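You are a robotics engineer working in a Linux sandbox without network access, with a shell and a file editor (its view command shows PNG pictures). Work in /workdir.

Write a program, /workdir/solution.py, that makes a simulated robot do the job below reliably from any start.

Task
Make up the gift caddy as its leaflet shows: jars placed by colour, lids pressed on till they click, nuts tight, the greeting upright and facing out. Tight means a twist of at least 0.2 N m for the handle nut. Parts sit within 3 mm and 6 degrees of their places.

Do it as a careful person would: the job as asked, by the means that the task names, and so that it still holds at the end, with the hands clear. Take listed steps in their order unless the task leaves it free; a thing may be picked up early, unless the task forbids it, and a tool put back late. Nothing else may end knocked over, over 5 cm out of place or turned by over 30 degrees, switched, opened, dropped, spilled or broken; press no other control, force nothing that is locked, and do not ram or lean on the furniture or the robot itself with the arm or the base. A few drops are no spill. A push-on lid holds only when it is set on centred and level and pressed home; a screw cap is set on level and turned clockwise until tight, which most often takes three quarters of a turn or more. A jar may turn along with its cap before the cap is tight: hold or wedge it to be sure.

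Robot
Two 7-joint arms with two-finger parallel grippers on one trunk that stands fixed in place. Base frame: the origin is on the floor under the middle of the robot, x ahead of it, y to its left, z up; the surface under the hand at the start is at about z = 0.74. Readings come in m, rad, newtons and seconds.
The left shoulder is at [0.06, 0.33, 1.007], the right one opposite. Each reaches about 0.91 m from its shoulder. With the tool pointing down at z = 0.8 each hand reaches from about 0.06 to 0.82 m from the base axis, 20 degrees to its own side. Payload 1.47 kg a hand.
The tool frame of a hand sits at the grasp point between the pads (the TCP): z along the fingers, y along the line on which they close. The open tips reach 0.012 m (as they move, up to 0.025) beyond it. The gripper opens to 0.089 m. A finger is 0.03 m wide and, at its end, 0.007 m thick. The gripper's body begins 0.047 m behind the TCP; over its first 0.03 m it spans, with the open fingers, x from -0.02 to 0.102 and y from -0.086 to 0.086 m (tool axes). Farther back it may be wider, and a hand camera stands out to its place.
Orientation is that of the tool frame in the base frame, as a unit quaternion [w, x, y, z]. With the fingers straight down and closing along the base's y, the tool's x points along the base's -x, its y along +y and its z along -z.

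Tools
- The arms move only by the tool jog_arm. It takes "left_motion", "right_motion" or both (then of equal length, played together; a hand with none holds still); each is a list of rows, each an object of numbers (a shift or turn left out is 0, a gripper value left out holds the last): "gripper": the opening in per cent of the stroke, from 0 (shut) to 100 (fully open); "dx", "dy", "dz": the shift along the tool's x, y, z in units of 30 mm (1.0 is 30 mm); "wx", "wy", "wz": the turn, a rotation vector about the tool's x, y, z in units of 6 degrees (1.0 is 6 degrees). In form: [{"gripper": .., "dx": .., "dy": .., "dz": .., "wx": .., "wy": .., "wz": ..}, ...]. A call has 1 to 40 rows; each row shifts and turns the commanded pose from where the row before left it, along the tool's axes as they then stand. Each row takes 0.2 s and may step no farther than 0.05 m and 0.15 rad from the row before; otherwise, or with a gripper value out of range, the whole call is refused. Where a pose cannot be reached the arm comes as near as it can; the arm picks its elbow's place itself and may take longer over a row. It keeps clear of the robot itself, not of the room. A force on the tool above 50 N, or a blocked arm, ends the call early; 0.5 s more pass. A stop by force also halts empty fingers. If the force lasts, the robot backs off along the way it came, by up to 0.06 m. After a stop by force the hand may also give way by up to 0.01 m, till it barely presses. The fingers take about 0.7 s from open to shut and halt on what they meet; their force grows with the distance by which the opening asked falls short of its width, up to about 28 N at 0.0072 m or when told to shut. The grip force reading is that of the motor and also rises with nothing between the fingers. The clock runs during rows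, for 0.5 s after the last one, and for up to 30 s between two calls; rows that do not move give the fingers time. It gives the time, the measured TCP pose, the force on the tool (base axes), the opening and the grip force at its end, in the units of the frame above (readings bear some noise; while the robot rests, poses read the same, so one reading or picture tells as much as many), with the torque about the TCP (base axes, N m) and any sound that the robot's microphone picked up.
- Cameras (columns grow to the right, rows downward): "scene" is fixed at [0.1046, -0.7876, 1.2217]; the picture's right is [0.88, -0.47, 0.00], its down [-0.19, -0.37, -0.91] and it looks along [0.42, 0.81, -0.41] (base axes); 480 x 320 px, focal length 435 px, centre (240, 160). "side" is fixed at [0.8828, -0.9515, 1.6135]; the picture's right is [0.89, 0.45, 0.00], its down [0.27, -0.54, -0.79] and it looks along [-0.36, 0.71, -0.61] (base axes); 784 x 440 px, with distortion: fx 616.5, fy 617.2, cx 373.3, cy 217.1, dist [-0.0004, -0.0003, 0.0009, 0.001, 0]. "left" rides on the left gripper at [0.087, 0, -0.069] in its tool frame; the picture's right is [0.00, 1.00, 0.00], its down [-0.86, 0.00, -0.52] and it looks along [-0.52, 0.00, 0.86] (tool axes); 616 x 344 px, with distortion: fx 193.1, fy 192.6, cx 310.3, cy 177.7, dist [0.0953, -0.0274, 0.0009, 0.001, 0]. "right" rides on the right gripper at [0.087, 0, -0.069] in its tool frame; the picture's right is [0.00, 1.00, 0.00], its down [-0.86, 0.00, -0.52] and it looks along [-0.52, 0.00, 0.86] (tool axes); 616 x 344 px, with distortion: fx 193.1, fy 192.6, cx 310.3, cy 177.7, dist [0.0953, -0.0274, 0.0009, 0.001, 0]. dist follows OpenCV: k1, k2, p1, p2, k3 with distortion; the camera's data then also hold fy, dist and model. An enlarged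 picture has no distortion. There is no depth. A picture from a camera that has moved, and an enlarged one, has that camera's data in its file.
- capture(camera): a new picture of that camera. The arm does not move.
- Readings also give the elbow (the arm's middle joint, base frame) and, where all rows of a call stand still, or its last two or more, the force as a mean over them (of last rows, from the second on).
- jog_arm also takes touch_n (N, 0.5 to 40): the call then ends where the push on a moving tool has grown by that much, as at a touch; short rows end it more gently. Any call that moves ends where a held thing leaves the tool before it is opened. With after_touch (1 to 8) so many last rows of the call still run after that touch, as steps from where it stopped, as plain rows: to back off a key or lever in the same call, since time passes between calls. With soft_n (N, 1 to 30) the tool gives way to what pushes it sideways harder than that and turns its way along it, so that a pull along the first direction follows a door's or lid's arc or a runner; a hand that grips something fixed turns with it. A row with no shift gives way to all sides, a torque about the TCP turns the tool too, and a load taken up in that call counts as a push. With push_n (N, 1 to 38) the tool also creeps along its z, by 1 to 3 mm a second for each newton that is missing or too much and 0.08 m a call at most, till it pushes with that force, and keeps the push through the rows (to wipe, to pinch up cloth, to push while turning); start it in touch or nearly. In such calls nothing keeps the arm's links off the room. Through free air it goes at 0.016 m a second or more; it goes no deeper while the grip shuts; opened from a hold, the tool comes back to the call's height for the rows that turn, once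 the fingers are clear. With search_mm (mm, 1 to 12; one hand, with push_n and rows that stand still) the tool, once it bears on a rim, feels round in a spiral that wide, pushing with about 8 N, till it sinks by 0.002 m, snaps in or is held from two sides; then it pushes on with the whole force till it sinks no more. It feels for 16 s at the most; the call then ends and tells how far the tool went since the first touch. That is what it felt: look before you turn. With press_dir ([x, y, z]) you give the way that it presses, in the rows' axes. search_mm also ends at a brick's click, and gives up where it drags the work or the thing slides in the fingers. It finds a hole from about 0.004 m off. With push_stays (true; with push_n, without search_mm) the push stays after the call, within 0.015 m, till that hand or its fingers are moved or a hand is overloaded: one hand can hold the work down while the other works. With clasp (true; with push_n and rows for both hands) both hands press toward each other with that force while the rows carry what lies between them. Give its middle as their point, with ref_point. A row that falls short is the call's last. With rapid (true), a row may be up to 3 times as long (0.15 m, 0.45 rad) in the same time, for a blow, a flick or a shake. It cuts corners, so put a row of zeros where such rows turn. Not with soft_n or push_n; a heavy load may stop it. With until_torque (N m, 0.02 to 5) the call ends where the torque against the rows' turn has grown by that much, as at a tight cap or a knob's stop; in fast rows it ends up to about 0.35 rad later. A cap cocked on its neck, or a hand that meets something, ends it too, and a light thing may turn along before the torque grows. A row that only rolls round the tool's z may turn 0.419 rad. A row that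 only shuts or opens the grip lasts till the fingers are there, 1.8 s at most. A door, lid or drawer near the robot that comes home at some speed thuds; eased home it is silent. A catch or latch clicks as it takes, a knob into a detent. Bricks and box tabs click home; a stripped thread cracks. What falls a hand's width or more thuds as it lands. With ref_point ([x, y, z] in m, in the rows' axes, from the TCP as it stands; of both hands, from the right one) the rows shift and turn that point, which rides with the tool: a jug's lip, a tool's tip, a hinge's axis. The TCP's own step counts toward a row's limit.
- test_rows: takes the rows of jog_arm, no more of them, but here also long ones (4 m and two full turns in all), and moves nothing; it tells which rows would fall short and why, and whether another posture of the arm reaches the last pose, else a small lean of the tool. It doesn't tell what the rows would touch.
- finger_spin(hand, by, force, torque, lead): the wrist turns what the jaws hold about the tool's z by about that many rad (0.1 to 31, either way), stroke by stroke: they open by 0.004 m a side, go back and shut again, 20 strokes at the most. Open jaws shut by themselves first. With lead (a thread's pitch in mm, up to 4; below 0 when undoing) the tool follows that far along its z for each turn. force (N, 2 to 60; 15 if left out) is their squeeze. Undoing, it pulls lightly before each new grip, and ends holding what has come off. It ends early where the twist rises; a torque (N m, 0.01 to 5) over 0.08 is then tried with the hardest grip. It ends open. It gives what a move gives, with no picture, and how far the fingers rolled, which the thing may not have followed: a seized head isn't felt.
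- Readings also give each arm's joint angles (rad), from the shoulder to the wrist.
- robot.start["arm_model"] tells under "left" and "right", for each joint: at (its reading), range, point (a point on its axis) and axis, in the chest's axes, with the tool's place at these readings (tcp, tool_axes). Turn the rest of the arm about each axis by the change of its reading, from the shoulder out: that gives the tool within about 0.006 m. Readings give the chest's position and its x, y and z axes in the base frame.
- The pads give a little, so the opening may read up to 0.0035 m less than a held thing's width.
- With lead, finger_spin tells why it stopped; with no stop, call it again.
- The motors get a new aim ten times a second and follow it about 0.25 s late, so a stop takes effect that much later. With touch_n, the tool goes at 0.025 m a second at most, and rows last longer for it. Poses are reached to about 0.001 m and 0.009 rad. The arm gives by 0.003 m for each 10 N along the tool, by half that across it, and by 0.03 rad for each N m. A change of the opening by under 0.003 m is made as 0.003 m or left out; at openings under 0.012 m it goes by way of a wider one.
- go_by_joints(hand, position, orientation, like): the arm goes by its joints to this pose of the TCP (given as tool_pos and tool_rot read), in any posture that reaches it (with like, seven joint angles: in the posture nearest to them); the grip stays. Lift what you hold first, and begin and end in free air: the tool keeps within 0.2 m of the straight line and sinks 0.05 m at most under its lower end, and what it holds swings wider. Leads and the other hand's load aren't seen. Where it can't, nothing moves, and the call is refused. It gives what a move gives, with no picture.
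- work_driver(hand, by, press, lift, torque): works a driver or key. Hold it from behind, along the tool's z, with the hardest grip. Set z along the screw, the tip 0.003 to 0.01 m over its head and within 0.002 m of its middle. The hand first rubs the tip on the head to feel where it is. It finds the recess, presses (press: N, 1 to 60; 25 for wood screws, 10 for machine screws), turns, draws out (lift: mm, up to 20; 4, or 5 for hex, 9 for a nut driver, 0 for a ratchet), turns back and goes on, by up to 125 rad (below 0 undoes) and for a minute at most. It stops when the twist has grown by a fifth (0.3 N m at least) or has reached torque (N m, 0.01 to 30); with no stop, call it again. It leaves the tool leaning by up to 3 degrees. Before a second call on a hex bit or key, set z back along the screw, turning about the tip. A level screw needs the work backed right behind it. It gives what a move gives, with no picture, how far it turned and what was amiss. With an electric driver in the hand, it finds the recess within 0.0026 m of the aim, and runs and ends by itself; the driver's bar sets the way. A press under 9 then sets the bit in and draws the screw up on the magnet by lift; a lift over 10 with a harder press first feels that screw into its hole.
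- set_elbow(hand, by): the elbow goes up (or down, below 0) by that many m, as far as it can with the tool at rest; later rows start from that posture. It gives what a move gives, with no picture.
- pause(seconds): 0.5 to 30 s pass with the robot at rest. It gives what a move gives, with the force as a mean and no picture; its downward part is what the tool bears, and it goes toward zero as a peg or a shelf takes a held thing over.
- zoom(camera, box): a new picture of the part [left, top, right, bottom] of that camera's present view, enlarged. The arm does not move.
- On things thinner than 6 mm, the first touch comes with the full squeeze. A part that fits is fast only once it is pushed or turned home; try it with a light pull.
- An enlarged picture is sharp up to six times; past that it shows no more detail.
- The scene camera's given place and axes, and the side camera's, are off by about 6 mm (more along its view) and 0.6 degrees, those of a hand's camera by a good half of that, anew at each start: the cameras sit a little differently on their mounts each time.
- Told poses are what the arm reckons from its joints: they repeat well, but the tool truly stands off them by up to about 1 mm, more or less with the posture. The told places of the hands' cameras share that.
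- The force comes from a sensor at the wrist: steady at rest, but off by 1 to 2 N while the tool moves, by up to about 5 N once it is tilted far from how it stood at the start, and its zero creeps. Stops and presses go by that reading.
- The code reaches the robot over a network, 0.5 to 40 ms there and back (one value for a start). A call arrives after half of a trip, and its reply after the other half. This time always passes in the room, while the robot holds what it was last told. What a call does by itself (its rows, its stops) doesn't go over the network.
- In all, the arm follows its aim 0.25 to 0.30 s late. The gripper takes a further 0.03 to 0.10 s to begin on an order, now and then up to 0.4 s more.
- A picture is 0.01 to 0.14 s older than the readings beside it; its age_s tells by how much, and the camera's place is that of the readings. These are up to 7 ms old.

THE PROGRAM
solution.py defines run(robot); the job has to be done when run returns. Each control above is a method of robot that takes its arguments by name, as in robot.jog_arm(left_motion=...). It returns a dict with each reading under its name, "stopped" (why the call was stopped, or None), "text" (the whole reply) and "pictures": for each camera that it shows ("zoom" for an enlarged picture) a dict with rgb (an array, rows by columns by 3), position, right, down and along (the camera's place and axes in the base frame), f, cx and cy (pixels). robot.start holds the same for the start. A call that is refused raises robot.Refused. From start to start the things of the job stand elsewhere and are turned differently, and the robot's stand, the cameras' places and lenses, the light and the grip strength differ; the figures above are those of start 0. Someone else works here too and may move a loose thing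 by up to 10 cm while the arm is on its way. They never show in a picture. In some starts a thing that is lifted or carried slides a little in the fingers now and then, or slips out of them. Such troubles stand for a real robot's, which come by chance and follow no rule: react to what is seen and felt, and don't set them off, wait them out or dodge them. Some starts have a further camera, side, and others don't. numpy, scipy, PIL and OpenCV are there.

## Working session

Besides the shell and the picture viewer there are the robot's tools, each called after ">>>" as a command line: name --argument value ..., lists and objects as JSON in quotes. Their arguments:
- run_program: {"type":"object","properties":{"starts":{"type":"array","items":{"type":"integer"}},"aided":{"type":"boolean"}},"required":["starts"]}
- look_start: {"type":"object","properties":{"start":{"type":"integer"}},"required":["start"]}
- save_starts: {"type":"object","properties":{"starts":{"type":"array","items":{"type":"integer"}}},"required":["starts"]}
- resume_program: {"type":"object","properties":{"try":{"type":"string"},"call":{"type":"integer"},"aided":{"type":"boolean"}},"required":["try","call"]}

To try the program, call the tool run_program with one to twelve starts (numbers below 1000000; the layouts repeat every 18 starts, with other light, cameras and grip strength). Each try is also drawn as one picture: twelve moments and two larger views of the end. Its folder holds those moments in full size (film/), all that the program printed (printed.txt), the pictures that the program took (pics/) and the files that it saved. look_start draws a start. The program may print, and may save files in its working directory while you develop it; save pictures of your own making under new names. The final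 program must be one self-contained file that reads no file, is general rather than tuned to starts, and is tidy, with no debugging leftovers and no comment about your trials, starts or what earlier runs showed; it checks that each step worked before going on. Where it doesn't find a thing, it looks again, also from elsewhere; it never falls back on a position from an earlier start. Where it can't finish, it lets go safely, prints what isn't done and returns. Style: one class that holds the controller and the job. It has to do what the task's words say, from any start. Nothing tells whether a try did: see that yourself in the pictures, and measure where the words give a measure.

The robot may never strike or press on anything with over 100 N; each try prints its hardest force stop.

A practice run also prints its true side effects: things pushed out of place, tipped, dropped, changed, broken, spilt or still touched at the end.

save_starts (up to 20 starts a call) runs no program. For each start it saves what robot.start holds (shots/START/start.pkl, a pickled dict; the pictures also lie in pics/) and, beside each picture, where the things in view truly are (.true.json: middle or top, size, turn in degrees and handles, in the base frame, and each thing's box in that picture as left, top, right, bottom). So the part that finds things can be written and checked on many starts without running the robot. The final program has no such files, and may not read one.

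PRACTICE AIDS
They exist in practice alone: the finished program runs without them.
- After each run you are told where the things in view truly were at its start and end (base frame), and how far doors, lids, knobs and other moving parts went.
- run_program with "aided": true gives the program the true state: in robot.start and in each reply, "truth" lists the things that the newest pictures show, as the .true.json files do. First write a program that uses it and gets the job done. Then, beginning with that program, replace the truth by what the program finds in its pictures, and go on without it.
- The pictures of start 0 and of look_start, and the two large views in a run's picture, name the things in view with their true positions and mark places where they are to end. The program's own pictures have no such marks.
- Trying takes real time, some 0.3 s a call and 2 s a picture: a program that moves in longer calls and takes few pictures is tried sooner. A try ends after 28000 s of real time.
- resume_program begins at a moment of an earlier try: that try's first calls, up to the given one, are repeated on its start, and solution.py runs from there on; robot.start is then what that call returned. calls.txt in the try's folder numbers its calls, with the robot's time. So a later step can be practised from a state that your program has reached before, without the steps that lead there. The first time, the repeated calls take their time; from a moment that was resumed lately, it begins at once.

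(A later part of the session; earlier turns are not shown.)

```bash
cd /workdir && cat src/p6_look.py
```

```text
    # ------------------------------------------------------------ looking

    def picture(self, hand, points=None, border=0.012):
        """A picture from the hand's camera, enlarged round the points (base frame) if some are given."""
        lens = self.robot.start["pictures"][hand]
        size = np.array(lens["rgb"].shape[1::-1], float)
        middle, half = size / 2, size / 2
        if points is not None:
            local = carry(inverse(self.tool(hand) @ self.mount[hand]), points)
            flat = np.clip(local[:, :2] / np.maximum(local[:, 2:], 0.02), -1.5, 1.5)
            square = (flat ** 2).sum(1, keepdims=True)
            bent = flat * (1 + lens["dist"][0] * square + lens["dist"][1] * square ** 2)
            pixels = bent * lens["f"] + (lens["cx"], lens["cy"])
            low, high = np.clip([pixels.min(0), pixels.max(0)], 0, size)
            wanted = (high - low) / 2 + border * lens["f"] / max(np.median(local[:, 2]), 0.05)
            half = size / 2 * np.clip((wanted / half).max(), 1 / 6, 1)
            middle = np.clip((low + high) / 2, half, size - half)
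        region = [int(round(v)) for v in (*(middle - half), *(middle + half))]
        shot = self.robot.zoom(camera=hand, box=region)["pictures"]["zoom"]
        if hand not in self.gains:
            self.gains[hand] = white_balance(shot["rgb"])
        axes = Rotation.from_matrix(np.array([shot["right"], shot["down"], shot["along"]]).T).as_matrix()
        tool = pose(self.tool(hand)[:3, 3], axes @ MOUNT[:3, :3].T)
        return make_view(shot, hand, tool, self.mount[hand], self.opening(hand), self.gains[hand])

    def picture_of(self, hand, thing, border=0.012):
        return self.picture(hand, carry(thing.frame, thing.model.hull), border)

    def viewpoints(self, hand, target, distance, pitch):
        """Poses from which the hand's camera faces the target, by their wrist's roll.

        The camera looks straight down at a pitch of 30 degrees, and the tool does at 0.
        """
        inward = unit((self.chains[hand].points[0] - target) * (1, 1, 0))
        found = []
        for yaw in range(0, 360, 20):
            facing = spin(2, yaw) @ spin(1, pitch) @ DOWN
            sight = (facing @ MOUNT)[:3, :3] @ unit(np.array([0, -0.1, 1]))
            for slant, farther in ((0, 1), (0.2, 1), (0.4, 1), (0.6, 1.1), (0.9, 1.2), (1.3, 1.35)):
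                eye = target - farther * distance * unit(sight - slant * inward)
                frame = pose(eye - facing[:3, :3] @ MOUNT[:3, 3], facing)
                frame = lifted(frame, max(SAFE_Z + 0.035 - frame[2, 3], 0))
                right, down, along = carry(inverse(frame @ MOUNT), target)
                if abs(right) > along or not -0.6 < down / along < 0.25 or stretch(self.chains[hand], frame) > 0.63 \
                        or SIDE[hand] * (frame - self.board.frame)[1, 3] < -0.17:
                    continue
                angles = self.posture(hand, frame)
                if angles is not None and abs(angles[6]) < 2.3 and gap(hand_at(STROKE), frame, self.obstacles()) >= 0.03:
                    found.append((angles[6], frame))
                    break
        return [frame for _, frame in sorted(found, key=lambda entry: entry[0])]

    def free_hand(self, point):
        """The hand that is to look at the point: the nearer one, unless it holds something."""
        return min(HANDS, key=lambda hand: (bool(self.held[hand]), np.linalg.norm(self.chains[hand].points[0] - point)))

    def look_from(self, hand, frames, target, radius):
        """Pictures of what lies within the radius of the target, from those of these poses that the hand gets to."""
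        views = []
        self.make_way(hand)
        if self.opening(hand) < STROKE - 0.01:
            self.set_grip(hand, STROKE)
        for frame in frames:
            if self.route(hand, frame):
                self.travel(hand, frame)
                views.append(self.picture(hand, target + rim(cylinder(radius / MM, (-15, 15)), 0)))
        return views

    def look_round(self, hand, target, radius, distance, shares, pitch=0):
        """Pictures of what lies within the radius of the target, from viewpoints at these shares of the wrist's roll."""
        frames = self.viewpoints(hand, target, distance, pitch)
        chosen = sorted({round(share * (len(frames) - 1)) for share in shares if frames}, reverse=bool(self.joints(hand)[6] > 0))
        return self.look_from(hand, [frames[i] for i in chosen], target, radius)

    def look_at_face(self, thing, side):
        """A picture, if one can be had, of the side of a plate that its x points to (1) or away from (-1)."""
        target = self.middle(thing)
        offers = [(side * unit((frame @ MOUNT)[:3, 3] - target) @ thing.frame[:3, 0], hand, frame)
                  for hand in HANDS if not self.held[hand] for frame in self.viewpoints(hand, target, 0.3, -20)]
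        return [view for facing, hand, frame in sorted(offers, key=lambda offer: offer[0])[-1:] if facing > 0.4
                for view in self.look_from(hand, [frame], target, thing.model.half.max())]

    def overview(self, hand, y, x=0.47):
        """A wide picture from high above the table."""
        facing = spin(2, 180) @ spin(1, 31) @ DOWN
        self.make_way(hand)
        self.travel(hand, pose(np.array([x, y, 1.17]) - facing[:3, :3] @ MOUNT[:3, 3], facing))
        return self.picture(hand)

    def calibrate(self, hand, views):
        """Learn how the hand's camera truly sits, from views of the caddy. Returns all the views, corrected."""
        middle = carry(self.caddy.frame, (0, 0, 0.045))
        views = views + self.look_round(hand, middle, 0.12, 0.29, (0.0, 0.5, 1.0), pitch=0)
        views = views + self.look_round(hand, middle, 0.12, 0.29, (0.25, 0.75), pitch=30)
        for _ in range(2):
            self.mount[hand], frame, found = fit_mount(views, self.caddy.frame, self.obstacles(self.caddy))
            for view in views:
                view.camera = view.tool @ self.mount[hand]
            front, back = (coloured_share(MODELS["holder"].painted, np.array([frame @ spin(2, yaw)]), views, MM)[0]
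                           for yaw in (0, 180))
            self.place_caddy(frame if front >= back else frame @ spin(2, 180))
            if front >= back:
                break
        print("CAL", hand, found, front, back)  # DEV
        if found < 0.55 or len(views) < 3:
            raise RuntimeError("the caddy did not show clearly")
        return views

    def survey(self, attempt):
        """Find the board, the caddy, the leaflet and the parts, and calibrate both cameras. Each attempt looks from elsewhere."""
        wide = {hand: [self.overview(hand, y + 0.04 * attempt, 0.47 + 0.02 * attempt)] for hand, y in (("right", -0.1), ("left", 0.3))}
        views = wide["right"] + wide["left"]
        offers = candidates("board", views, np.array([0.55, 0.05]), 0.3, None)
        if not offers or offers[0][1] < 0.6:
            raise RuntimeError("the board was not found")
        self.board.frame = offers[0][0]
        self.leaflet.frame = find_leaflet(views, self.board.frame)
        offers = candidates("caddy", views, self.board.frame[:3, 3], 0.35, self.board.frame)
        if not offers or offers[0][1] < 0.3:
            raise RuntimeError("the caddy was not found")
        self.caddy.frame, _ = fit_pose(self.caddy.model, offers[0][0], views, [], (10, 10, 0.01), (0.01, 0.01, 4), (8, 6, 4, 4, 3, 2, 1))
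        views = [view for hand in HANDS for view in self.calibrate(hand, wide[hand])]
        self.board.frame, _ = fit_pose(self.board.model, self.board.frame, views, self.obstacles(),
                                       (10, 10, 0.01), (0.01, 0.01, 2), (10, 8, 6, 4, 2, 1))
        self.leaflet.frame = find_leaflet(views, self.board.frame)
        self.racks = [Record(name=f"rack {i}", model=model, frame=self.board.frame @ frame) for i, (_, frame, model) in enumerate(RACKS)]
        self.take_stock(wide["right"] + wide["left"])

    def take_stock(self, views=()):
        """Look all over the table for the missing parts, where they stand or lie flat; from more sides while some are left."""
        views = list(views)
        for pitch, shares in ((30, (0.5,)), (10, (0.2, 0.8))):
            for hand, y in (("right", -0.27), ("right", -0.03), ("left", 0.2), ("left", 0.42)):
                if self.missing() and not self.held[hand]:
                    views += self.look_round(hand, carry(self.board.frame, (0.02, y, 0.015)), 0.2, 0.36, shares, pitch)
            wanted = Counter(thing.kind for thing in self.missing())
            found = find_plates(views, wanted, self.racks, self.obstacles())
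            others = self.obstacles() + [(MODELS[kind], frame) for kind, frame in found]
            for kind, frame in found + find_parts(views, wanted, carry(self.board.frame, (0, 0.08, 0)), 0.52, others, self.board.frame):
                thing = next(thing for thing in self.missing() if thing.kind == kind)
                thing.frame = frame
                thing.studied = thing.last_seen is None and kind != "plaque" and lean(frame) < 5 \
                    and abs(beyond(self.board.frame, frame[:3, 3]).max()) > 0.025

    def review(self, spot):
        """Look round the spot from many sides: check what is believed to lie there, and search for what is missing."""
        spot = np.r_[spot[:2], BOARD_TOP + 0.025]
        hand = self.free_hand(spot)
        views = self.look_round(hand, spot, 0.15, 0.27, np.linspace(0, 1, 5)) + self.look_round(hand, spot, 0.15, 0.3, (0.5,), 28)
        if np.linalg.norm(self.middle(self.caddy) - spot) < 0.2 and not self.track(self.caddy, views):
            self.find_caddy()
        doubted = [thing for thing in self.loose() if np.linalg.norm(self.middle(thing) - spot) < 0.14 and not self.confirm(thing, views)]
        sought = self.missing() + doubted
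        for thing in doubted:
            self.lose(thing)
        for thing in sought:
            others = self.obstacles() + self.supports()
            frames = guesses(thing.kind, views, spot, 0.16, others, self.board.frame) + [thing.last_seen] * (thing in doubted)
            thing.frame = locate(thing.kind, frames, views, others)
            print("FOUND", thing.name, thing.frame is not None and ((self.middle(thing) * 1000).round(), round(lean(thing.frame))))  # DEV

    def search(self):
        """Find what is missing: where it was last seen, then all over the table."""
        for thing in self.missing():
            if thing.frame is None and thing.last_seen is not None:
                self.review(carry(thing.last_seen, thing.model.middle))
        if self.missing():
            self.sweeps += 1
            self.take_stock()
        for y, x in product((0.0, 0.2, -0.2, 0.4, -0.36, 0.58), (-0.1, 0.1)):
            if self.missing():
                self.review(carry(self.board.frame, (x, y, 0)))
        if self.missing():
            raise RuntimeError(f"the {self.missing()[0].kind} is missing")

    def find_caddy(self):
        """Find the caddy after it has been moved."""
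        middle = self.middle(self.caddy)
        views = self.look_round(self.free_hand(middle), middle, 0.22, 0.33, (0.1, 0.5, 0.9))
        contents = [(thing.model, thing.home) for thing in self.things if thing.home is not None]
        frame, found = find_moved(self.caddy.model, self.caddy.frame, contents, views)
        if not found > 0.66:
            raise RuntimeError("the caddy was not found")
        self.place_caddy(frame)

    def study(self, thing):
        """Measure a thing closely from several sides."""
        middle = self.middle(thing)
        views = self.look_round(self.free_hand(middle), middle, thing.model.half.max(), 0.24, (0.05, 0.35, 0.65, 0.95))
        if thing.kind == "plaque":
            views += self.look_at_face(thing, -1) or self.look_at_face(thing, 1)
        frame = locate(thing.kind, [thing.frame], views, self.obstacles(thing) + self.supports())
        print("STUDY", thing.name, frame is not None and show(frame, thing.frame))  # DEV
        if frame is None:
            self.lose(thing)
            raise RuntimeError(f"the {thing.kind} is not where it was")
        thing.frame, thing.studied = frame, True

    def track(self, anchor, views, others=()):
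        """Measure the caddy or a rack once more. Returns whether it is where it was believed to be."""
        level = pose(np.r_[anchor.frame[:2, 3], BOARD_TOP]) @ spin(2, heading(anchor.frame))
        frame, found = fit_pose(anchor.model, level, views, self.obstacles(anchor) + list(others), (3, 3, 0.5), (0.05, 0.05, 1),
                                (4, 3, 2, 1, 0.5, 0.3))
        print("TRACK", round(found, 2), show(frame, anchor.frame), end=" ")  # DEV
        if found > 0.66:
            anchor.frame = frame
            self.place_caddy(self.caddy.frame)
        return found > 0.66

    def confirm(self, thing, views, others=(), height=0.01, tilt=0.01):
        """Measure a resting thing once more. Returns whether it is where it was believed to be."""
        frame, found = fit_pose(thing.model, thing.frame, views, self.obstacles(thing) + list(others), (4, 4, height),
                                (tilt, tilt, 0.01 if thing.kind in ROUND and abs(thing.frame[2, 2]) > 0.99 else 3),
                                (4, 3, 2, 1, 0.5, 0.3))
        print("CONFIRM", thing.name, round(found, 2), show(frame, thing.frame))  # DEV
        if found > 0.5:
            thing.frame = frame
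            if thing.home is not None:
                thing.home = inverse(self.caddy.frame) @ frame
        return found > 0.5

    def watch(self, hand, points, anchor):
        """The other hand's picture of the points, set right by a second one of the anchor."""
        view = self.picture(OTHER[hand], points, 0.02)
        if anchor is not self.board:
            whole = self.picture_of(OTHER[hand], anchor, 0.02)
            found = align(whole, anchor.model, anchor.frame, self.obstacles(anchor) + self.bodies(hand, self.tool(hand)))
            print("ALIGN", round(found, 2), show(whole.camera, view.camera)[-14:], end=" ")  # DEV
            view.camera = whole.camera
        return view

    def measure_load(self, hand, views):
        """Measure how the thing lies in the hand, from the hand's own view and others. Returns whether it has slid."""
        thing, tool = self.held[hand], views[0].tool
        others = self.obstacles() + [(hand_at(self.opening(each)), self.tool(each)) for each in HANDS]
        in_hand, found = fit_load(thing.model, tool, thing.in_hand, views, others)
        print("HELD", round(found, 2), show(in_hand, thing.in_hand), end=" ")  # DEV
        if found > 0.45:
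            thing.in_hand = inverse(tool) @ right_way("plaque", tool @ in_hand, views, others) if thing.kind == "plaque" else in_hand
        slid = max(misplacement(thing.kind, thing.in_hand, inverse(thing.grasp.frame))) > (2.5 + 1.5 * thing.slides) * MM
        if slid:
            thing.slides += 1
            thing.grasp = Record(frame=inverse(thing.in_hand), width=thing.grasp.width, cost=0.0)
        return slid

    def sight(self, hand, thing, place):
        """Measure the held thing and what it goes into. Returns whether the plan for it still stands."""
        anchor = place.anchor if place.anchor in (self.board, *self.racks) else self.caddy
        tool, goal = self.tool(hand), self.goal(place)
        load = [(thing.model, tool @ thing.in_hand)]
        both = np.vstack([carry(frame, thing.model.hull) for frame in (load[0][1], goal)])
        views = [self.picture(hand, both[carry(inverse(tool), both)[:, 0] > min(carry(thing.in_hand, thing.model.hull)[:, 0].max(), 0) - 0.03])]
        if anchor is not self.board:
            views.append(self.picture_of(hand, anchor, 0.03))
            if not self.track(anchor, views, load) and anchor is self.caddy:
                raise RuntimeError("the caddy is not where it was")
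        watched = self.watch(hand, both, anchor)
        slid = self.measure_load(hand, [views[0], watched])
        return not slid and stride(goal, self.goal(place), 0.008) < 1
```

```bash
cd /workdir && cat src/p7_plan.py
```

```text
    # ------------------------------------------------------------ planning

    @staticmethod
    def goal(place):
        return place.anchor.frame @ place.home

    @remembered
    def stance(self, hand, thing, grasp, frame, slack):
        """The best way for the hand to have this grasp on the thing while it rests at this pose, or None."""
        chain, obstacles = self.chains[hand], self.obstacles(thing)
        fingers = hand_at(max(grasp.width + slack, 0.0125))
        offers = []
        for turned in symmetries(thing.kind):
            tool = frame @ turned @ grasp.frame
            if tool[2, 2] > -0.5:
                continue
            wrist, reach = carry(tool, (0, 0, -0.247)), stretch(chain, tool)
            roll = np.arccos(np.clip(unit((wrist - chain.points[0])[:2]) @ unit(tool[:2, 0]), -1, 1))
            beyond_middle = max(-SIDE[hand] * (point[1] - self.board.frame[1, 3]) for point in (wrist, tool[:3, 3]))
            if reach < FULL_STRETCH and beyond_middle < 0.2:
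                cost = (roll / 2) ** 4 + 3 * abs(tool[2, 1]) + max(reach - 0.62, 0) * 40 + max(beyond_middle - 0.1, 0) * 10
                offers.append((cost, turned, tool))
        best = None
        for cost, turned, tool in sorted(offers, key=lambda offer: offer[0]):
            if best and cost >= best.cost:
                break
            if gap(fingers, tool, self.supports(), 0.002) < 0.0007:
                continue
            room = gap(fingers, tool, obstacles, 0.009)
            cost += (0.009 - room) * 300
            if room >= 0.002 and not (best and cost >= best.cost) \
                    and self.can_leave(hand, tool, fingers, (thing.model, inverse(grasp.frame)), obstacles):
                best = Record(hand=hand, grasp=grasp, turned=turned, slack=slack, cost=cost)
        return best

    def can_leave(self, hand, tool, fingers, load, obstacles):
        """Whether the arm reaches this pose and can rise from it, both empty and with its load."""
        empty = self.way_out(hand, tool, fingers)
        loaded = self.ladder(hand, tool, SAFE_Z - lowest([(fingers, pose()), load], tool))
        if empty is None or loaded is None or not all(self.can_roll(hand, frame) for frame in (tool, empty[-1], loaded[-1])):
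            return False
        drawn_in = [frame for frame in loaded if np.linalg.norm((frame - tool)[:2, 3]) > MM]
        return all(gap(fingers, frame, [*obstacles, (load[0], tool @ load[1])], 0.002) >= 0.002 for frame in empty[1:]) \
            and all(gap(fingers, frame, obstacles, 0.002) >= 0.002 for frame in loaded[1:]) \
            and all(gap(load[0], frame @ load[1], obstacles, 0.004) >= 0.004 for frame in drawn_in)

    def can_roll(self, hand, frame):
        """Whether the arm reaches the pose with some roll of the wrist to spare."""
        angles = self.posture(hand, frame)
        return angles is not None and abs(angles[6]) < 2.55

    @remembered
    def free_spots(self, thing):
        """Level spots with room round them, in the board's frame, best first."""
        spots = np.array([(x, y, 0) for x in np.arange(-0.12, 0.13, 0.03) for y in np.arange(-0.33, 0.58, 0.03)])
        points = carry(self.board.frame, spots)
        room = np.min([distance_to(other.shape, carry(inverse(frame), points + 0.01 * UP))
                       for other, frame in self.obstacles(thing)], 0)
        level = np.abs(beyond(self.board.frame, points).max(1)) > thing.model.half[0] + 0.015
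        reach = np.linalg.norm(points[:, None] - [chain.points[0] for chain in self.chains.values()], axis=2)
        merit = np.minimum(room, thing.model.half[:2].max() + 0.07) - 0.1 * np.abs(reach.min(1) - 0.55) - 0.03 * reach.max(1)
        chosen = []
        for i in np.argsort(-merit):
            if level[i] and room[i] > thing.model.half[0] + 0.02 and all(np.linalg.norm(spots[i] - spot) > 0.08 for spot in chosen):
                chosen.append(spots[i] + UP * (support(self.board.frame, points[i]) - BOARD_TOP))
        return chosen[:8]

    def open_rests(self, thing, attitudes):
        """Places on the free spots for the thing in these attitudes: each as it is put down, and as it then lies."""
        model, others, places = thing.model, self.obstacles(thing), []
        for (attitude, settled), spot in product(attitudes, self.free_spots(thing)):
            home, lies = (pose(spot - carry(turned, model.middle) * (1, 1, 0) - UP * lowest([(model, pose())], turned)) @ turned
                          for turned in (attitude, settled))
            outside = beyond(self.board.frame, carry(self.board.frame @ home, model.corners)).max(1)
            if gap(model, self.board.frame @ home, others) > 0.015 and outside.min() * outside.max() > 0:
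                places.append(Record(anchor=self.board, home=home, lies=lies, entry=0.01))
        return places

    @remembered
    def rests(self, thing):
        """Places where the thing can be put down and taken anew, best first. A nut may be let tip onto its face."""
        if thing.kind in PLATES:
            homes = [spin(2, yaw) for yaw in ((0, 180) if thing.kind == "plaque" else (0,))]
            return [Record(anchor=rack, home=home, lies=home, entry=0.008) for rack in self.racks for home in homes
                    if rack.model.half[1] < thing.model.half[1] and gap(thing.model, rack.frame, self.obstacles(thing)) > 0]
        attitudes = [(spin(2, yaw), spin(2, yaw)) for yaw in ((0, 90) if thing.kind == "bar" else (0,))]
        for yaw in range(0, 360, 90):
            if thing.kind in JARS:
                attitudes.append((spin(2, yaw) @ spin(1, 90),) * 2)
            if thing.kind == "nut":
                attitudes.append((spin(2, yaw) @ spin(1, 45), pose()))
        return self.open_rests(thing, attitudes)

    @remembered
    def meeting(self, giver, thing, grasp, second):
        """Where in the air the thing can pass from this grasp to the second one, by the other hand. None if it cannot."""
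        hands = giver, OTHER[giver]
        fingers = hand_at(max(grasp.width + NARROW, 0.0125)), hand_at(second.width + WIDE)
        offers = []
        for turned in symmetries(thing.kind)[::3 if thing.kind in ROUND else 1]:
            tools = grasp.frame, turned @ second.frame
            if all(gap(fingers[i], tools[i] @ pose((0, 0, -back)), [(fingers[1 - i], tools[1 - i])], 0.008) >= 0.008
                   for i, back in ((1, 0), (1, 0.03), (0, 0.03))):
                apart = SIDE[giver] * unit(carry(tools[0], (0, 0, -0.2)) - carry(tools[1], (0, 0, -0.2)))
                abreast = spin(0, -90) @ inverse(aimed(apart)) @ pose(-thing.model.middle)
                for pitch, yaw in product(range(0, 360, 20), (0, -25, 25)):
                    frame = spin(2, yaw) @ spin(1, pitch) @ abreast
                    pointing = np.array([(frame @ tool)[:3, 2] for tool in tools])
                    if pointing[:, 2].max() < 0.15:
                        cameras = np.array([(frame @ tool)[:3, 0] for tool in tools])
                        cost = pointing[:, 2].sum() + abs(yaw) / 100 - 0.3 * (cameras @ (0.7, 0, 0.7)).sum()
                        offers.append((cost, turned, frame, tools))
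        wanting = skyline(self.obstacles(thing))
        spots = carry(self.board.frame, [(x, y, 0) for x in (-0.1, -0.03, 0.04) for y in np.arange(-0.25, 0.26, 0.05)])
        for cost, turned, frame, tools in sorted(offers, key=lambda offer: offer[0])[:24]:
            stops = [(hand, body, frame @ tool @ pose((0, 0, -back)))
                     for hand, body, tool in zip(hands, fingers, tools) for back in (0, APPROACH)]
            points = np.vstack([carry(frame, thing.model.hull), *(carry(tool, body.hull) for _, body, tool in stops)])
            raised = spots + UP * (wanting(points + spots[:, None])[:, None] + 0.012)
            for spot in raised[np.argsort(raised[:, 2] + 0.2 * np.abs(raised[:, 1]) + 0.2 * np.abs(raised[:, 0] - 0.47))[:9:2]]:
                ends = [(hand, pose(spot) @ tool) for hand, _, tool in stops]
                ends += [(hand, lifted(tool, max(SAFE_Z - lowest([(fingers[1], pose())], tool), 0))) for hand, tool in ends[1::2]]
                if all(stretch(self.chains[hand], tool) < 0.63 and self.can_roll(hand, tool) for hand, tool in ends):
                    return Record(place=None, frame=pose(spot) @ frame, second=second, turned=turned, cost=3 + cost)
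        return None

    @remembered
    def best_put(self, hand, thing, grasp, place, depth):
        """What to do with the held thing, so that it reaches its place after so many changes of grasp. None if it cannot."""
        if depth == 0:
            in_hand = inverse(grasp.frame)
            tilt, aside = 90 - abs(lean(in_hand) - 90), np.hypot(*carry(in_hand, thing.model.middle)[:2])
            fit = {"nut": tilt < 3.5 and aside < 2.2 * MM, "lid": tilt < 13}.get(thing.kind, True)
            stance = fit and self.stance(hand, thing, grasp, self.goal(place), NARROW)
            return Record(**vars(stance), place=place) if stance else None
        for rest in self.rests(thing):
            stance = self.stance(hand, thing, grasp, self.goal(rest), NARROW)
            if stance and stance.cost < 4 and self.best_pick(thing, rest.anchor.frame @ rest.lies, place, depth - 1):
                return Record(**vars(stance), place=rest)
        for second, put in self.best_grasps(OTHER[hand], thing, place, depth - 1):
            meeting = self.meeting(hand, thing, grasp, second)
            if meeting:
                return Record(**{**vars(meeting), "cost": meeting.cost + second.cost + put.cost})
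        return None

    @remembered
    def best_grasps(self, hand, thing, place, depth):
        """The grasps from which the hand can bring the thing to its place, each with its put, best first."""
        found = []
        for grasp in grasps(thing.kind):
            put = len(found) < (8 if depth else 24) and self.best_put(hand, thing, grasp, place, depth)
            if put:
                found.append((grasp, put))
        return sorted(found, key=lambda entry: entry[0].cost + entry[1].cost)

    @remembered
    def best_pick(self, thing, frame, place, depth):
        """How to take the thing from this pose, so that it reaches its place after so many changes of grasp, or None."""
        best, least, count = None, np.inf, 0
        for grasp, hand in product(grasps(thing.kind), HANDS):
            cost = grasp.cost + 0.7 * self.failures[thing.name, hand, id(grasp)]
            if cost >= least or (depth and count >= 4):
                continue
            pick = self.stance(hand, thing, grasp, frame, WIDE) or self.stance(hand, thing, grasp, frame, NARROW)
            cost += pick.cost + (pick.slack == NARROW) if pick else np.inf
            put = cost < least and self.best_put(hand, thing, grasp, place, depth)
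            if put:
                count += 1
                if cost + put.cost < least:
                    best, least = Record(**vars(pick), put=put, total=cost + put.cost), cost + put.cost
        return best

    def choose(self, places):
        """The next thing to take and how to take it, or None if none can be brought to its place."""
        self.plans = {}
        pairs = [(thing, place) for place in places for thing in self.loose() if thing.kind == place.kind]
        pairs.sort(key=lambda pair: (not self.seated(*pair, 0.006), np.linalg.norm((pair[0].frame - self.caddy.frame)[:3, 3])))
        for depth, (thing, place) in product(range(3), pairs):
            pick = self.best_pick(thing, thing.frame, place, depth)
            if pick:
                return thing, pick
        for thing, _ in pairs:
            pick = self.any_pick(thing)
            if pick and self.failures[thing.name] < 2:
                self.failures[thing.name] += 1
                return thing, Record(**vars(pick), put=None, total=0)
        return None

    def any_pick(self, thing):
        """The best way to take hold of the thing, whatever comes after, or None."""
        picks = (self.stance(hand, thing, grasp, thing.frame, NARROW) for grasp in grasps(thing.kind) for hand in HANDS)
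        return min(islice(filter(None, picks), 6), key=lambda pick: pick.cost + pick.grasp.cost, default=None)

    def replan(self, hand, thing, places):
        """What to do next with the held thing. If nothing leads on, it is put down wherever that can be done."""
        self.plans = {}
        for depth, place in product(range(3), places):
            put = place.kind == thing.kind and self.best_put(hand, thing, thing.grasp, place, depth)
            if put:
                return put
        return self.put_aside(hand, thing)

    def put_aside(self, hand, thing):
        """A put for the held thing on any rest, be it just as it hangs in the hand."""
        self.plans = {}
        hanging = [(spin(2, yaw) @ DOWN @ thing.in_hand,) * 2 for yaw in (180, 90, 270)]
        for rest in self.rests(thing) + self.open_rests(thing, hanging):
            stance = self.stance(hand, thing, thing.grasp, self.goal(rest), NARROW)
            if stance:
                return Record(**vars(stance), place=rest)
        raise RuntimeError(f"there is nowhere to put the {thing.kind}")

    def seated(self, thing, place, tolerance):
        """Whether the thing sits in its place, but for the pressing of a lid or the turning of a nut.

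        Only a jar has play there; the others' seats keep them from being far aside.
        """
        aside, height = misplacement(thing.kind, thing.frame, self.goal(place))
        return aside < tolerance + (0 if thing.kind in JARS else 2 * MM) \
            and height < tolerance + {"lid": 2 * MM, "nut": place.entry}.get(thing.kind, 0.5 * MM)
```

```bash
cd /workdir && cat src/p8_steps.py src/p9_run.py
```

```text
    # ------------------------------------------------------------ the steps

    def rise(self, hand):
        """Leave the work gently, and go up above everything."""
        frame, bodies = self.aim[hand], self.bodies(hand)
        if lowest(bodies, frame) < SAFE_Z - 0.005:
            rungs = self.ladder(hand, frame, SAFE_Z - lowest(bodies, frame)) if self.held[hand] \
                else self.way_out(hand, frame, bodies[0][0])
            rungs = rungs or [frame, lifted(frame, 0.05)]
            self.move(hand, *self.through(hand, rungs[1:3], 0.007), *rungs[3:])

    def let_go(self, hand, width):
        self.held[hand] = None
        self.set_grip(hand, max(width + NARROW, 0.0125, self.opening(hand)))

    def grip(self, hand, thing, grasp):
        """Shut the fingers, and check that they have the thing between them."""
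        self.set_grip(hand, 0)
        print("GRIP", hand, thing.name, round(self.opening(hand) * 1000, 1), show(self.tool(hand), self.aim[hand]))  # DEV
        if not max(grasp.width - 0.005, MM) < self.opening(hand) < grasp.width + 0.003:
            self.set_grip(hand, grasp.width + NARROW)
            raise RuntimeError(f"the fingers missed the {thing.kind}")
        self.held[hand], thing.grasp, thing.in_hand = thing, grasp, inverse(grasp.frame)
        thing.slides = thing.troubles = 0

    def come_down(self, hand, thing, rungs):
        """Come down to a resting thing in two stages, with a look before each. rungs() gives the way up from it."""
        self.travel(hand, rungs()[-1], rungs()[:1])
        for level in (carry(thing.frame, thing.model.hull)[:, 2].max() + 0.03, 0):
            if not self.confirm(thing, [self.picture_of(hand, thing, 0.015)]):
                raise RuntimeError(f"the {thing.kind} is not where it was")
            way = [rung for rung in rungs()[::-1]
                   if lowest(self.bodies(hand), rung) >= level and rung[2, 3] < self.aim[hand][2, 3] + MM]
            if way:
                self.creep(hand, *way)

    def fetch(self, thing, pick):
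        """Take hold of the thing as planned."""
        hand, grasp = pick.hand, pick.grasp

        def rungs():
            way = self.way_out(hand, thing.frame @ pick.turned @ grasp.frame, hand_at(self.opening(hand)))
            if way is None:
                raise RuntimeError(f"the {thing.kind} is out of reach")
            return way

        self.set_grip(hand, grasp.width + pick.slack)
        self.come_down(hand, thing, rungs)
        self.grip(hand, thing, grasp)
        thing.frame = thing.frame @ pick.turned

    def stand_by(self, hand, put):
        """Have the other hand watch the place where a thing is to be put."""
        if put is None or put.place is None:
            self.make_way(hand)
        else:
            tool = self.goal(put.place) @ put.turned @ put.grasp.frame
            self.park(OTHER[hand], tool[:3, 3], tool[:3, 1])

    def hand_over(self, giver, thing, meeting):
        """Pass the thing to the other hand in the air."""
        taker, grasp, second = OTHER[giver], thing.grasp, meeting.second

        def target():
            return self.tool(giver) @ thing.in_hand @ meeting.turned @ second.frame

        self.set_grip(taker, second.width + WIDE)
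        self.travel(giver, meeting.frame @ grasp.frame)
        self.travel(taker, target() @ pose((0, 0, -APPROACH)), [target()])
        points = carry(self.tool(giver) @ thing.in_hand, thing.model.hull)
        self.measure_load(giver, [self.picture(hand, points, 0.025) for hand in (giver, taker)])
        if gap(hand_at(self.opening(taker)), target(), [(hand_at(self.opening(giver)), self.tool(giver))]) < 0.004:
            self.park(taker)
            return
        try:
            self.creep(taker, target() @ pose((0, 0, -APPROACH)), target(), step=0.005)
            self.held[giver] = None
            self.grip(taker, thing, second)
        except RuntimeError:
            self.held[giver] = thing if thing.frame is not None else None
            self.move(taker, self.aim[taker] @ pose((0, 0, -APPROACH)), step=0.01)
            self.park(taker)
            raise
        self.let_go(giver, grasp.width)
        self.move(giver, self.aim[giver] @ pose((0, 0, -APPROACH)), step=0.01, settle=0)
        self.park(giver)

    def lower(self, hand, goal, entry):
        """Slide the load down to the goal, slowly where it enters and where it lands. Returns whether it went in."""
        marks = [(entry - 0.003, 0.0015), (0.005, 0.004)] if entry > 0.012 else []
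        rows = [self.aim[hand]]
        for height, step in marks + [(-0.005, 0.0015)]:
            rows += straight(rows[-1], lifted(goal, height), step)
        stopped = self.jog(hand, rows[1:], touch_n=4)
        print("LOWER", (stopped or "")[:18], show(self.tool(hand), goal), self.state[hand + "_wrist_force"])  # DEV
        return self.tool(hand)[2, 3] - goal[2, 3] < min(0.009, entry - 0.0012)

    def insert(self, hand, thing, put):
        """Carry the held thing to its place or a rest, and set it in. Returns False if that has to be planned anew."""
        place, hover = put.place, put.place.entry + 0.012

        def target():
            return self.goal(place) @ put.turned @ inverse(thing.in_hand)

        def rungs(goal, height):
            way = self.ladder(hand, lifted(goal, hover), height)
            if way is None:
                raise RuntimeError(f"the place for the {thing.kind} is out of reach")
            return way

        self.stand_by(hand, put)
        points = np.vstack([carry(frame, body.hull) for body, frame in self.bodies(hand, lifted(target(), hover))])
        self.travel(hand, rungs(target(), skyline(self.obstacles())(points))[-1], [target()])
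        while self.sight(hand, thing, place):
            goal = pose(self.goal(place)[:3, :2] @ SEARCH[thing.bumps % len(SEARCH)] * MM) @ target()
            height = (self.aim[hand] - goal)[2, 3] - hover
            if height > 0.035:
                self.creep(hand, *rungs(goal, height)[::-1])
                continue
            shift = self.arrive(hand, lifted(goal, place.entry + 0.005))
            if self.lower(hand, shift @ goal, place.entry):
                return True
            self.move(hand, lifted(self.aim[hand], (goal - self.aim[hand])[2, 3] + hover), step=0.004)
            thing.bumps += 1
            if thing.bumps % len(SEARCH) == 0:
                raise RuntimeError(f"the {thing.kind} does not go in")
        return False

    def deliver(self, hand, thing, put):
        """Set the held thing into its place or onto a rest, fasten it there, let go and look how it sits."""
        place, final = put.place, put.place in self.open_places()
        thing.frame, self.focus = self.tool(hand) @ thing.in_hand, self.goal(place)[:3, 3]
        in_place = final and thing.kind in FASTENED and thing.tries % 3 < 2 and self.seated(thing, place, 0.002)
        if not in_place and not self.insert(hand, thing, put):
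            return
        thing.tries += final
        if final and thing.kind == "nut":
            self.tighten(hand, thing, place)
        frame = self.goal(place) if final else place.anchor.frame @ place.lies
        offset = carry(self.tool(hand) @ thing.in_hand, thing.model.middle) - carry(frame, thing.model.middle)
        thing.frame, thing.studied = pose(offset * (1, 1, 0)) @ frame, not final and place.lies is place.home
        self.let_go(hand, thing.grasp.width)
        if final and thing.kind == "lid":
            self.press(hand, thing)
        thing.fastened = final
        self.rise(hand)
        if final and thing.kind != "plaque":
            self.look_back(hand, thing)

    def look_back(self, hand, thing):
        """Measure a thing that the hand has just left in the caddy."""
        views = [self.picture_of(hand, self.caddy), self.picture_of(hand, thing)]
        self.track(self.caddy, views[:1])
        views.append(self.watch(hand, carry(thing.frame, thing.model.hull), self.caddy))
        thing.studied = self.confirm(thing, views, height=2, tilt=0.01 if thing.kind in ROUND else 1)

    def count_in(self, thing, place):
        """Take a thing that sits well in its place as done. A lid's jar is first set right, if the pressing has shifted it."""
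        print("DONE", thing.name, (np.array(misplacement(thing.kind, thing.frame, self.goal(place))) * 1000).round(1), show(thing.frame, self.goal(place)))  # DEV
        thing.home, place.thing = inverse(self.caddy.frame) @ thing.frame, thing
        if thing.kind in JARS:
            self.steps[3][self.steps[2].index(place)].anchor, thing.studied = thing, False

    def centre(self, lid, place):
        """Bring a jar with its lid on to the middle of its cell. Returns whether it had to be moved."""
        jar, cell = place.anchor, self.steps[2][self.steps[3].index(place)]
        jar.frame = pose((lid.frame - jar.frame)[:3, 3] * (1, 1, 0)) @ jar.frame
        jar.home, shift = inverse(self.caddy.frame) @ jar.frame, (self.goal(cell) - jar.frame)[:3, 3] * (1, 1, 0)
        self.plans = {}
        pick = np.linalg.norm(shift) > (1.4 + 0.3 * lid.tries) * MM and self.any_pick(lid)
        print("CENTRE", (shift * 1000).round(1), bool(pick))  # DEV
        if pick:
            lid.tries += 1
            self.make_way(pick.hand)
            self.fetch(lid, pick)
            self.held[pick.hand], lid.studied = None, False
            shift = (self.goal(cell) - lid.frame)[:3, 3] * (1, 1, 0)
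            self.jog(pick.hand, self.through(pick.hand, [pose(shift) @ self.aim[pick.hand]], 0.0015), touch_n=8)
            lid.frame = pose(shift) @ lid.frame
            self.let_go(pick.hand, lid.grasp.width)
            self.rise(pick.hand)
            self.look_back(pick.hand, lid)
        return bool(pick)

    def inspect_jars(self, jars):
        """Measure from several sides where the open jars stand in their cells."""
        middle = carry(self.caddy.frame, (0, 0, 0.05))
        hand = self.free_hand(middle)
        views = self.look_round(hand, middle, 0.11, 0.27, (0.05, 0.35, 0.65, 0.95), 10)
        if not self.track(self.caddy, views):
            raise RuntimeError("the caddy is not where it was")
        for jar in jars:
            self.confirm(jar, views)
            jar.studied = True

    def press(self, hand, lid):
        """Press on a lid with the shut finger tips, harder step by step, till it clicks.

        Under the load the arm yields away from its shoulder, so each step steers against that.
        """
        top = pose(carry(lid.frame, (0, 0, 0.014 + tip_reach(0)))) @ spin(2, heading(self.aim[hand]) + 180) @ DOWN
        self.move(hand, lifted(self.aim[hand], 0.016), lifted(top, 0.008), step=0.007, settle=0)
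        self.set_grip(hand, 0)
        inward = unit((self.chains[hand].points[0] - top[:3, 3]) * (1, 1, 0))
        idle, aim, clicked = np.array(self.state[hand + "_wrist_force"]), top, False
        force = np.zeros(3)
        while not clicked and force[2] < 38 and aim[2, 3] > top[2, 3] - 0.04:
            drift = ((self.tool(hand) - top)[:3, 3] - 0.0002 * force) * (1, 1, 0)
            aim = pose(0.001 * inward - 0.7 * drift - 0.004 * UP) @ aim
            stopped = self.jog(hand, self.through(hand, [aim], 0.003) + [aim])
            force, clicked = self.state[hand + "_wrist_force"] - idle, "snap" in self.state.get("heard", "")
            if stopped:
                break
        print("PRESS", stopped, show(aim, top), show(self.tool(hand), top), force.round(1), self.state.get("heard"))  # DEV
        self.move(hand, top, lifted(top, 0.008), step=0.004, settle=0)
        if not clicked:
            raise RuntimeError("the lid did not click")

    def tighten(self, hand, nut, place):
        """Screw the nut down till it takes the torque."""
        self.held[hand], stopped = None, None
        for _ in range(5):
            stopped = self.call("finger_spin", hand=hand, by=31, force=20, torque=0.3, lead=1.0)
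            self.lose_aim(hand)
            nut.frame = self.tool(hand) @ nut.in_hand
            print("SPIN", show(nut.frame, self.goal(place))[:16], stopped, self.state["fingers rolled"], self.opening(hand))  # DEV
            if stopped:
                break
        if "torque asked" not in (stopped or "") or misplacement("nut", nut.frame, self.goal(place))[1] > 0.004:
            raise RuntimeError("the nut did not come tight")

    def open_places(self):
        """The places that are still empty in the leaflet's earliest unfinished step."""
        for step in self.steps:
            places = [place for place in step if place.thing is None]
            if places:
                return places
        return []

    def advance(self, places):
        """Do the next thing toward filling these places: carry on what is held, or check, or take, a thing for them."""
        for hand, thing in self.held.items():
            if thing:
                put = thing.put or (self.replan(hand, thing, places) if thing.troubles < 2 else self.put_aside(hand, thing))
                thing.put = None
                print("LEG", self.state["clock"], hand, "handover" if put.place is None else "place" if put.place in places else "rest")  # DEV
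                return self.hand_over(hand, thing, put) if put.place is None else self.deliver(hand, thing, put)
        for thing, place in product(self.loose(), places):
            if thing.kind == place.kind and not thing.studied:
                self.focus = self.middle(thing)
                return self.study(thing)
            if thing.kind == place.kind and (thing.fastened or thing.kind not in FASTENED) \
                    and self.seated(thing, place, (1.6 + 0.3 * thing.tries) * MM):
                return (thing.kind == "lid" and self.centre(thing, place)) or self.count_in(thing, place)
        if places[0].kind == "lid" and not all(place.anchor.studied for place in places):
            self.focus = self.middle(self.caddy)
            return self.inspect_jars([place.anchor for place in places])
        chosen = self.choose(places)
        if chosen is None:
            raise RuntimeError(f"the {places[0].kind} cannot be taken")
        thing, pick = chosen
        print("PLAN", self.state["clock"], thing.name, pick.hand, round(lean(inverse(pick.grasp.frame))), round(pick.total, 1))  # DEV
        self.failures[thing.name, pick.hand, id(pick.grasp)] += 1
        self.focus = self.middle(thing)
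        self.stand_by(pick.hand, pick.put)
        self.fetch(thing, pick)
        thing.put, thing.fastened = pick.put, False
        return None

    def set_down(self, hand):
        """Lower the load just where it is till it touches something, and let go."""
        thing, frame = self.held[hand], self.aim[hand]
        self.jog(hand, self.through(hand, [lifted(frame, TABLE_TOP - lowest(self.bodies(hand), frame))], 0.005), touch_n=4)
        thing.frame = self.tool(hand) @ thing.in_hand
        self.lose(thing)
        self.let_go(hand, thing.grasp.width + 0.005)

    def recover(self):
        """After a setback, bring the hands up and find out how things stand."""
        self.in_doubt = True
        for hand, thing in self.held.items():
            if thing and thing.troubles > 3:
                self.set_down(hand)
            if not self.held[hand] and self.opening(hand) < 0.012:
                self.set_grip(hand, 0.0125)
            self.rise(hand)
        if not self.missing():
            self.review(self.focus)
        self.search()
        for place in self.steps[2]:
            if place.thing:
                place.thing.studied = False
        self.in_doubt = False

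    def finish(self):
        """Put down what is still held, clear the hands away, and tell what isn't done."""
        for hand in HANDS:
            with suppress(RuntimeError):
                for _ in range(3):
                    if thing := self.held[hand]:
                        self.deliver(hand, thing, self.put_aside(hand, thing))
            with suppress(RuntimeError):
                if self.held[hand]:
                    self.set_down(hand)
            with suppress(RuntimeError):
                self.rise(hand)
                self.park(hand)
        undone = Counter(place.kind for step in self.steps for place in step if place.thing is None)
        print("Not in place:", ", ".join(f"{count} x {kind}" for kind, count in undone.items()) if undone else "nothing")

    def work(self):
        """Do the steps in their order, and try again after a setback, for as long as there is hope."""
        surveyed, upset, setbacks = False, False, 0
        for _ in range(300):
            if not self.open_places() or setbacks > (20 if surveyed else 3) or self.sweeps > 4:
                break
            try:
                if not surveyed:
                    self.survey(setbacks)
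                    surveyed = True
                elif upset:
                    self.recover()
                self.search()
                upset = False
                checkpoint(self)  # DEV
                self.advance(self.open_places())
            except RuntimeError as trouble:
                print("Setback:", trouble)
                setbacks, upset = setbacks + 1, surveyed
                for thing in filter(None, self.held.values()):
                    thing.troubles, thing.put = thing.troubles + 1, None
        self.finish()


def run(robot):
    CaddyJob(robot).work()
```

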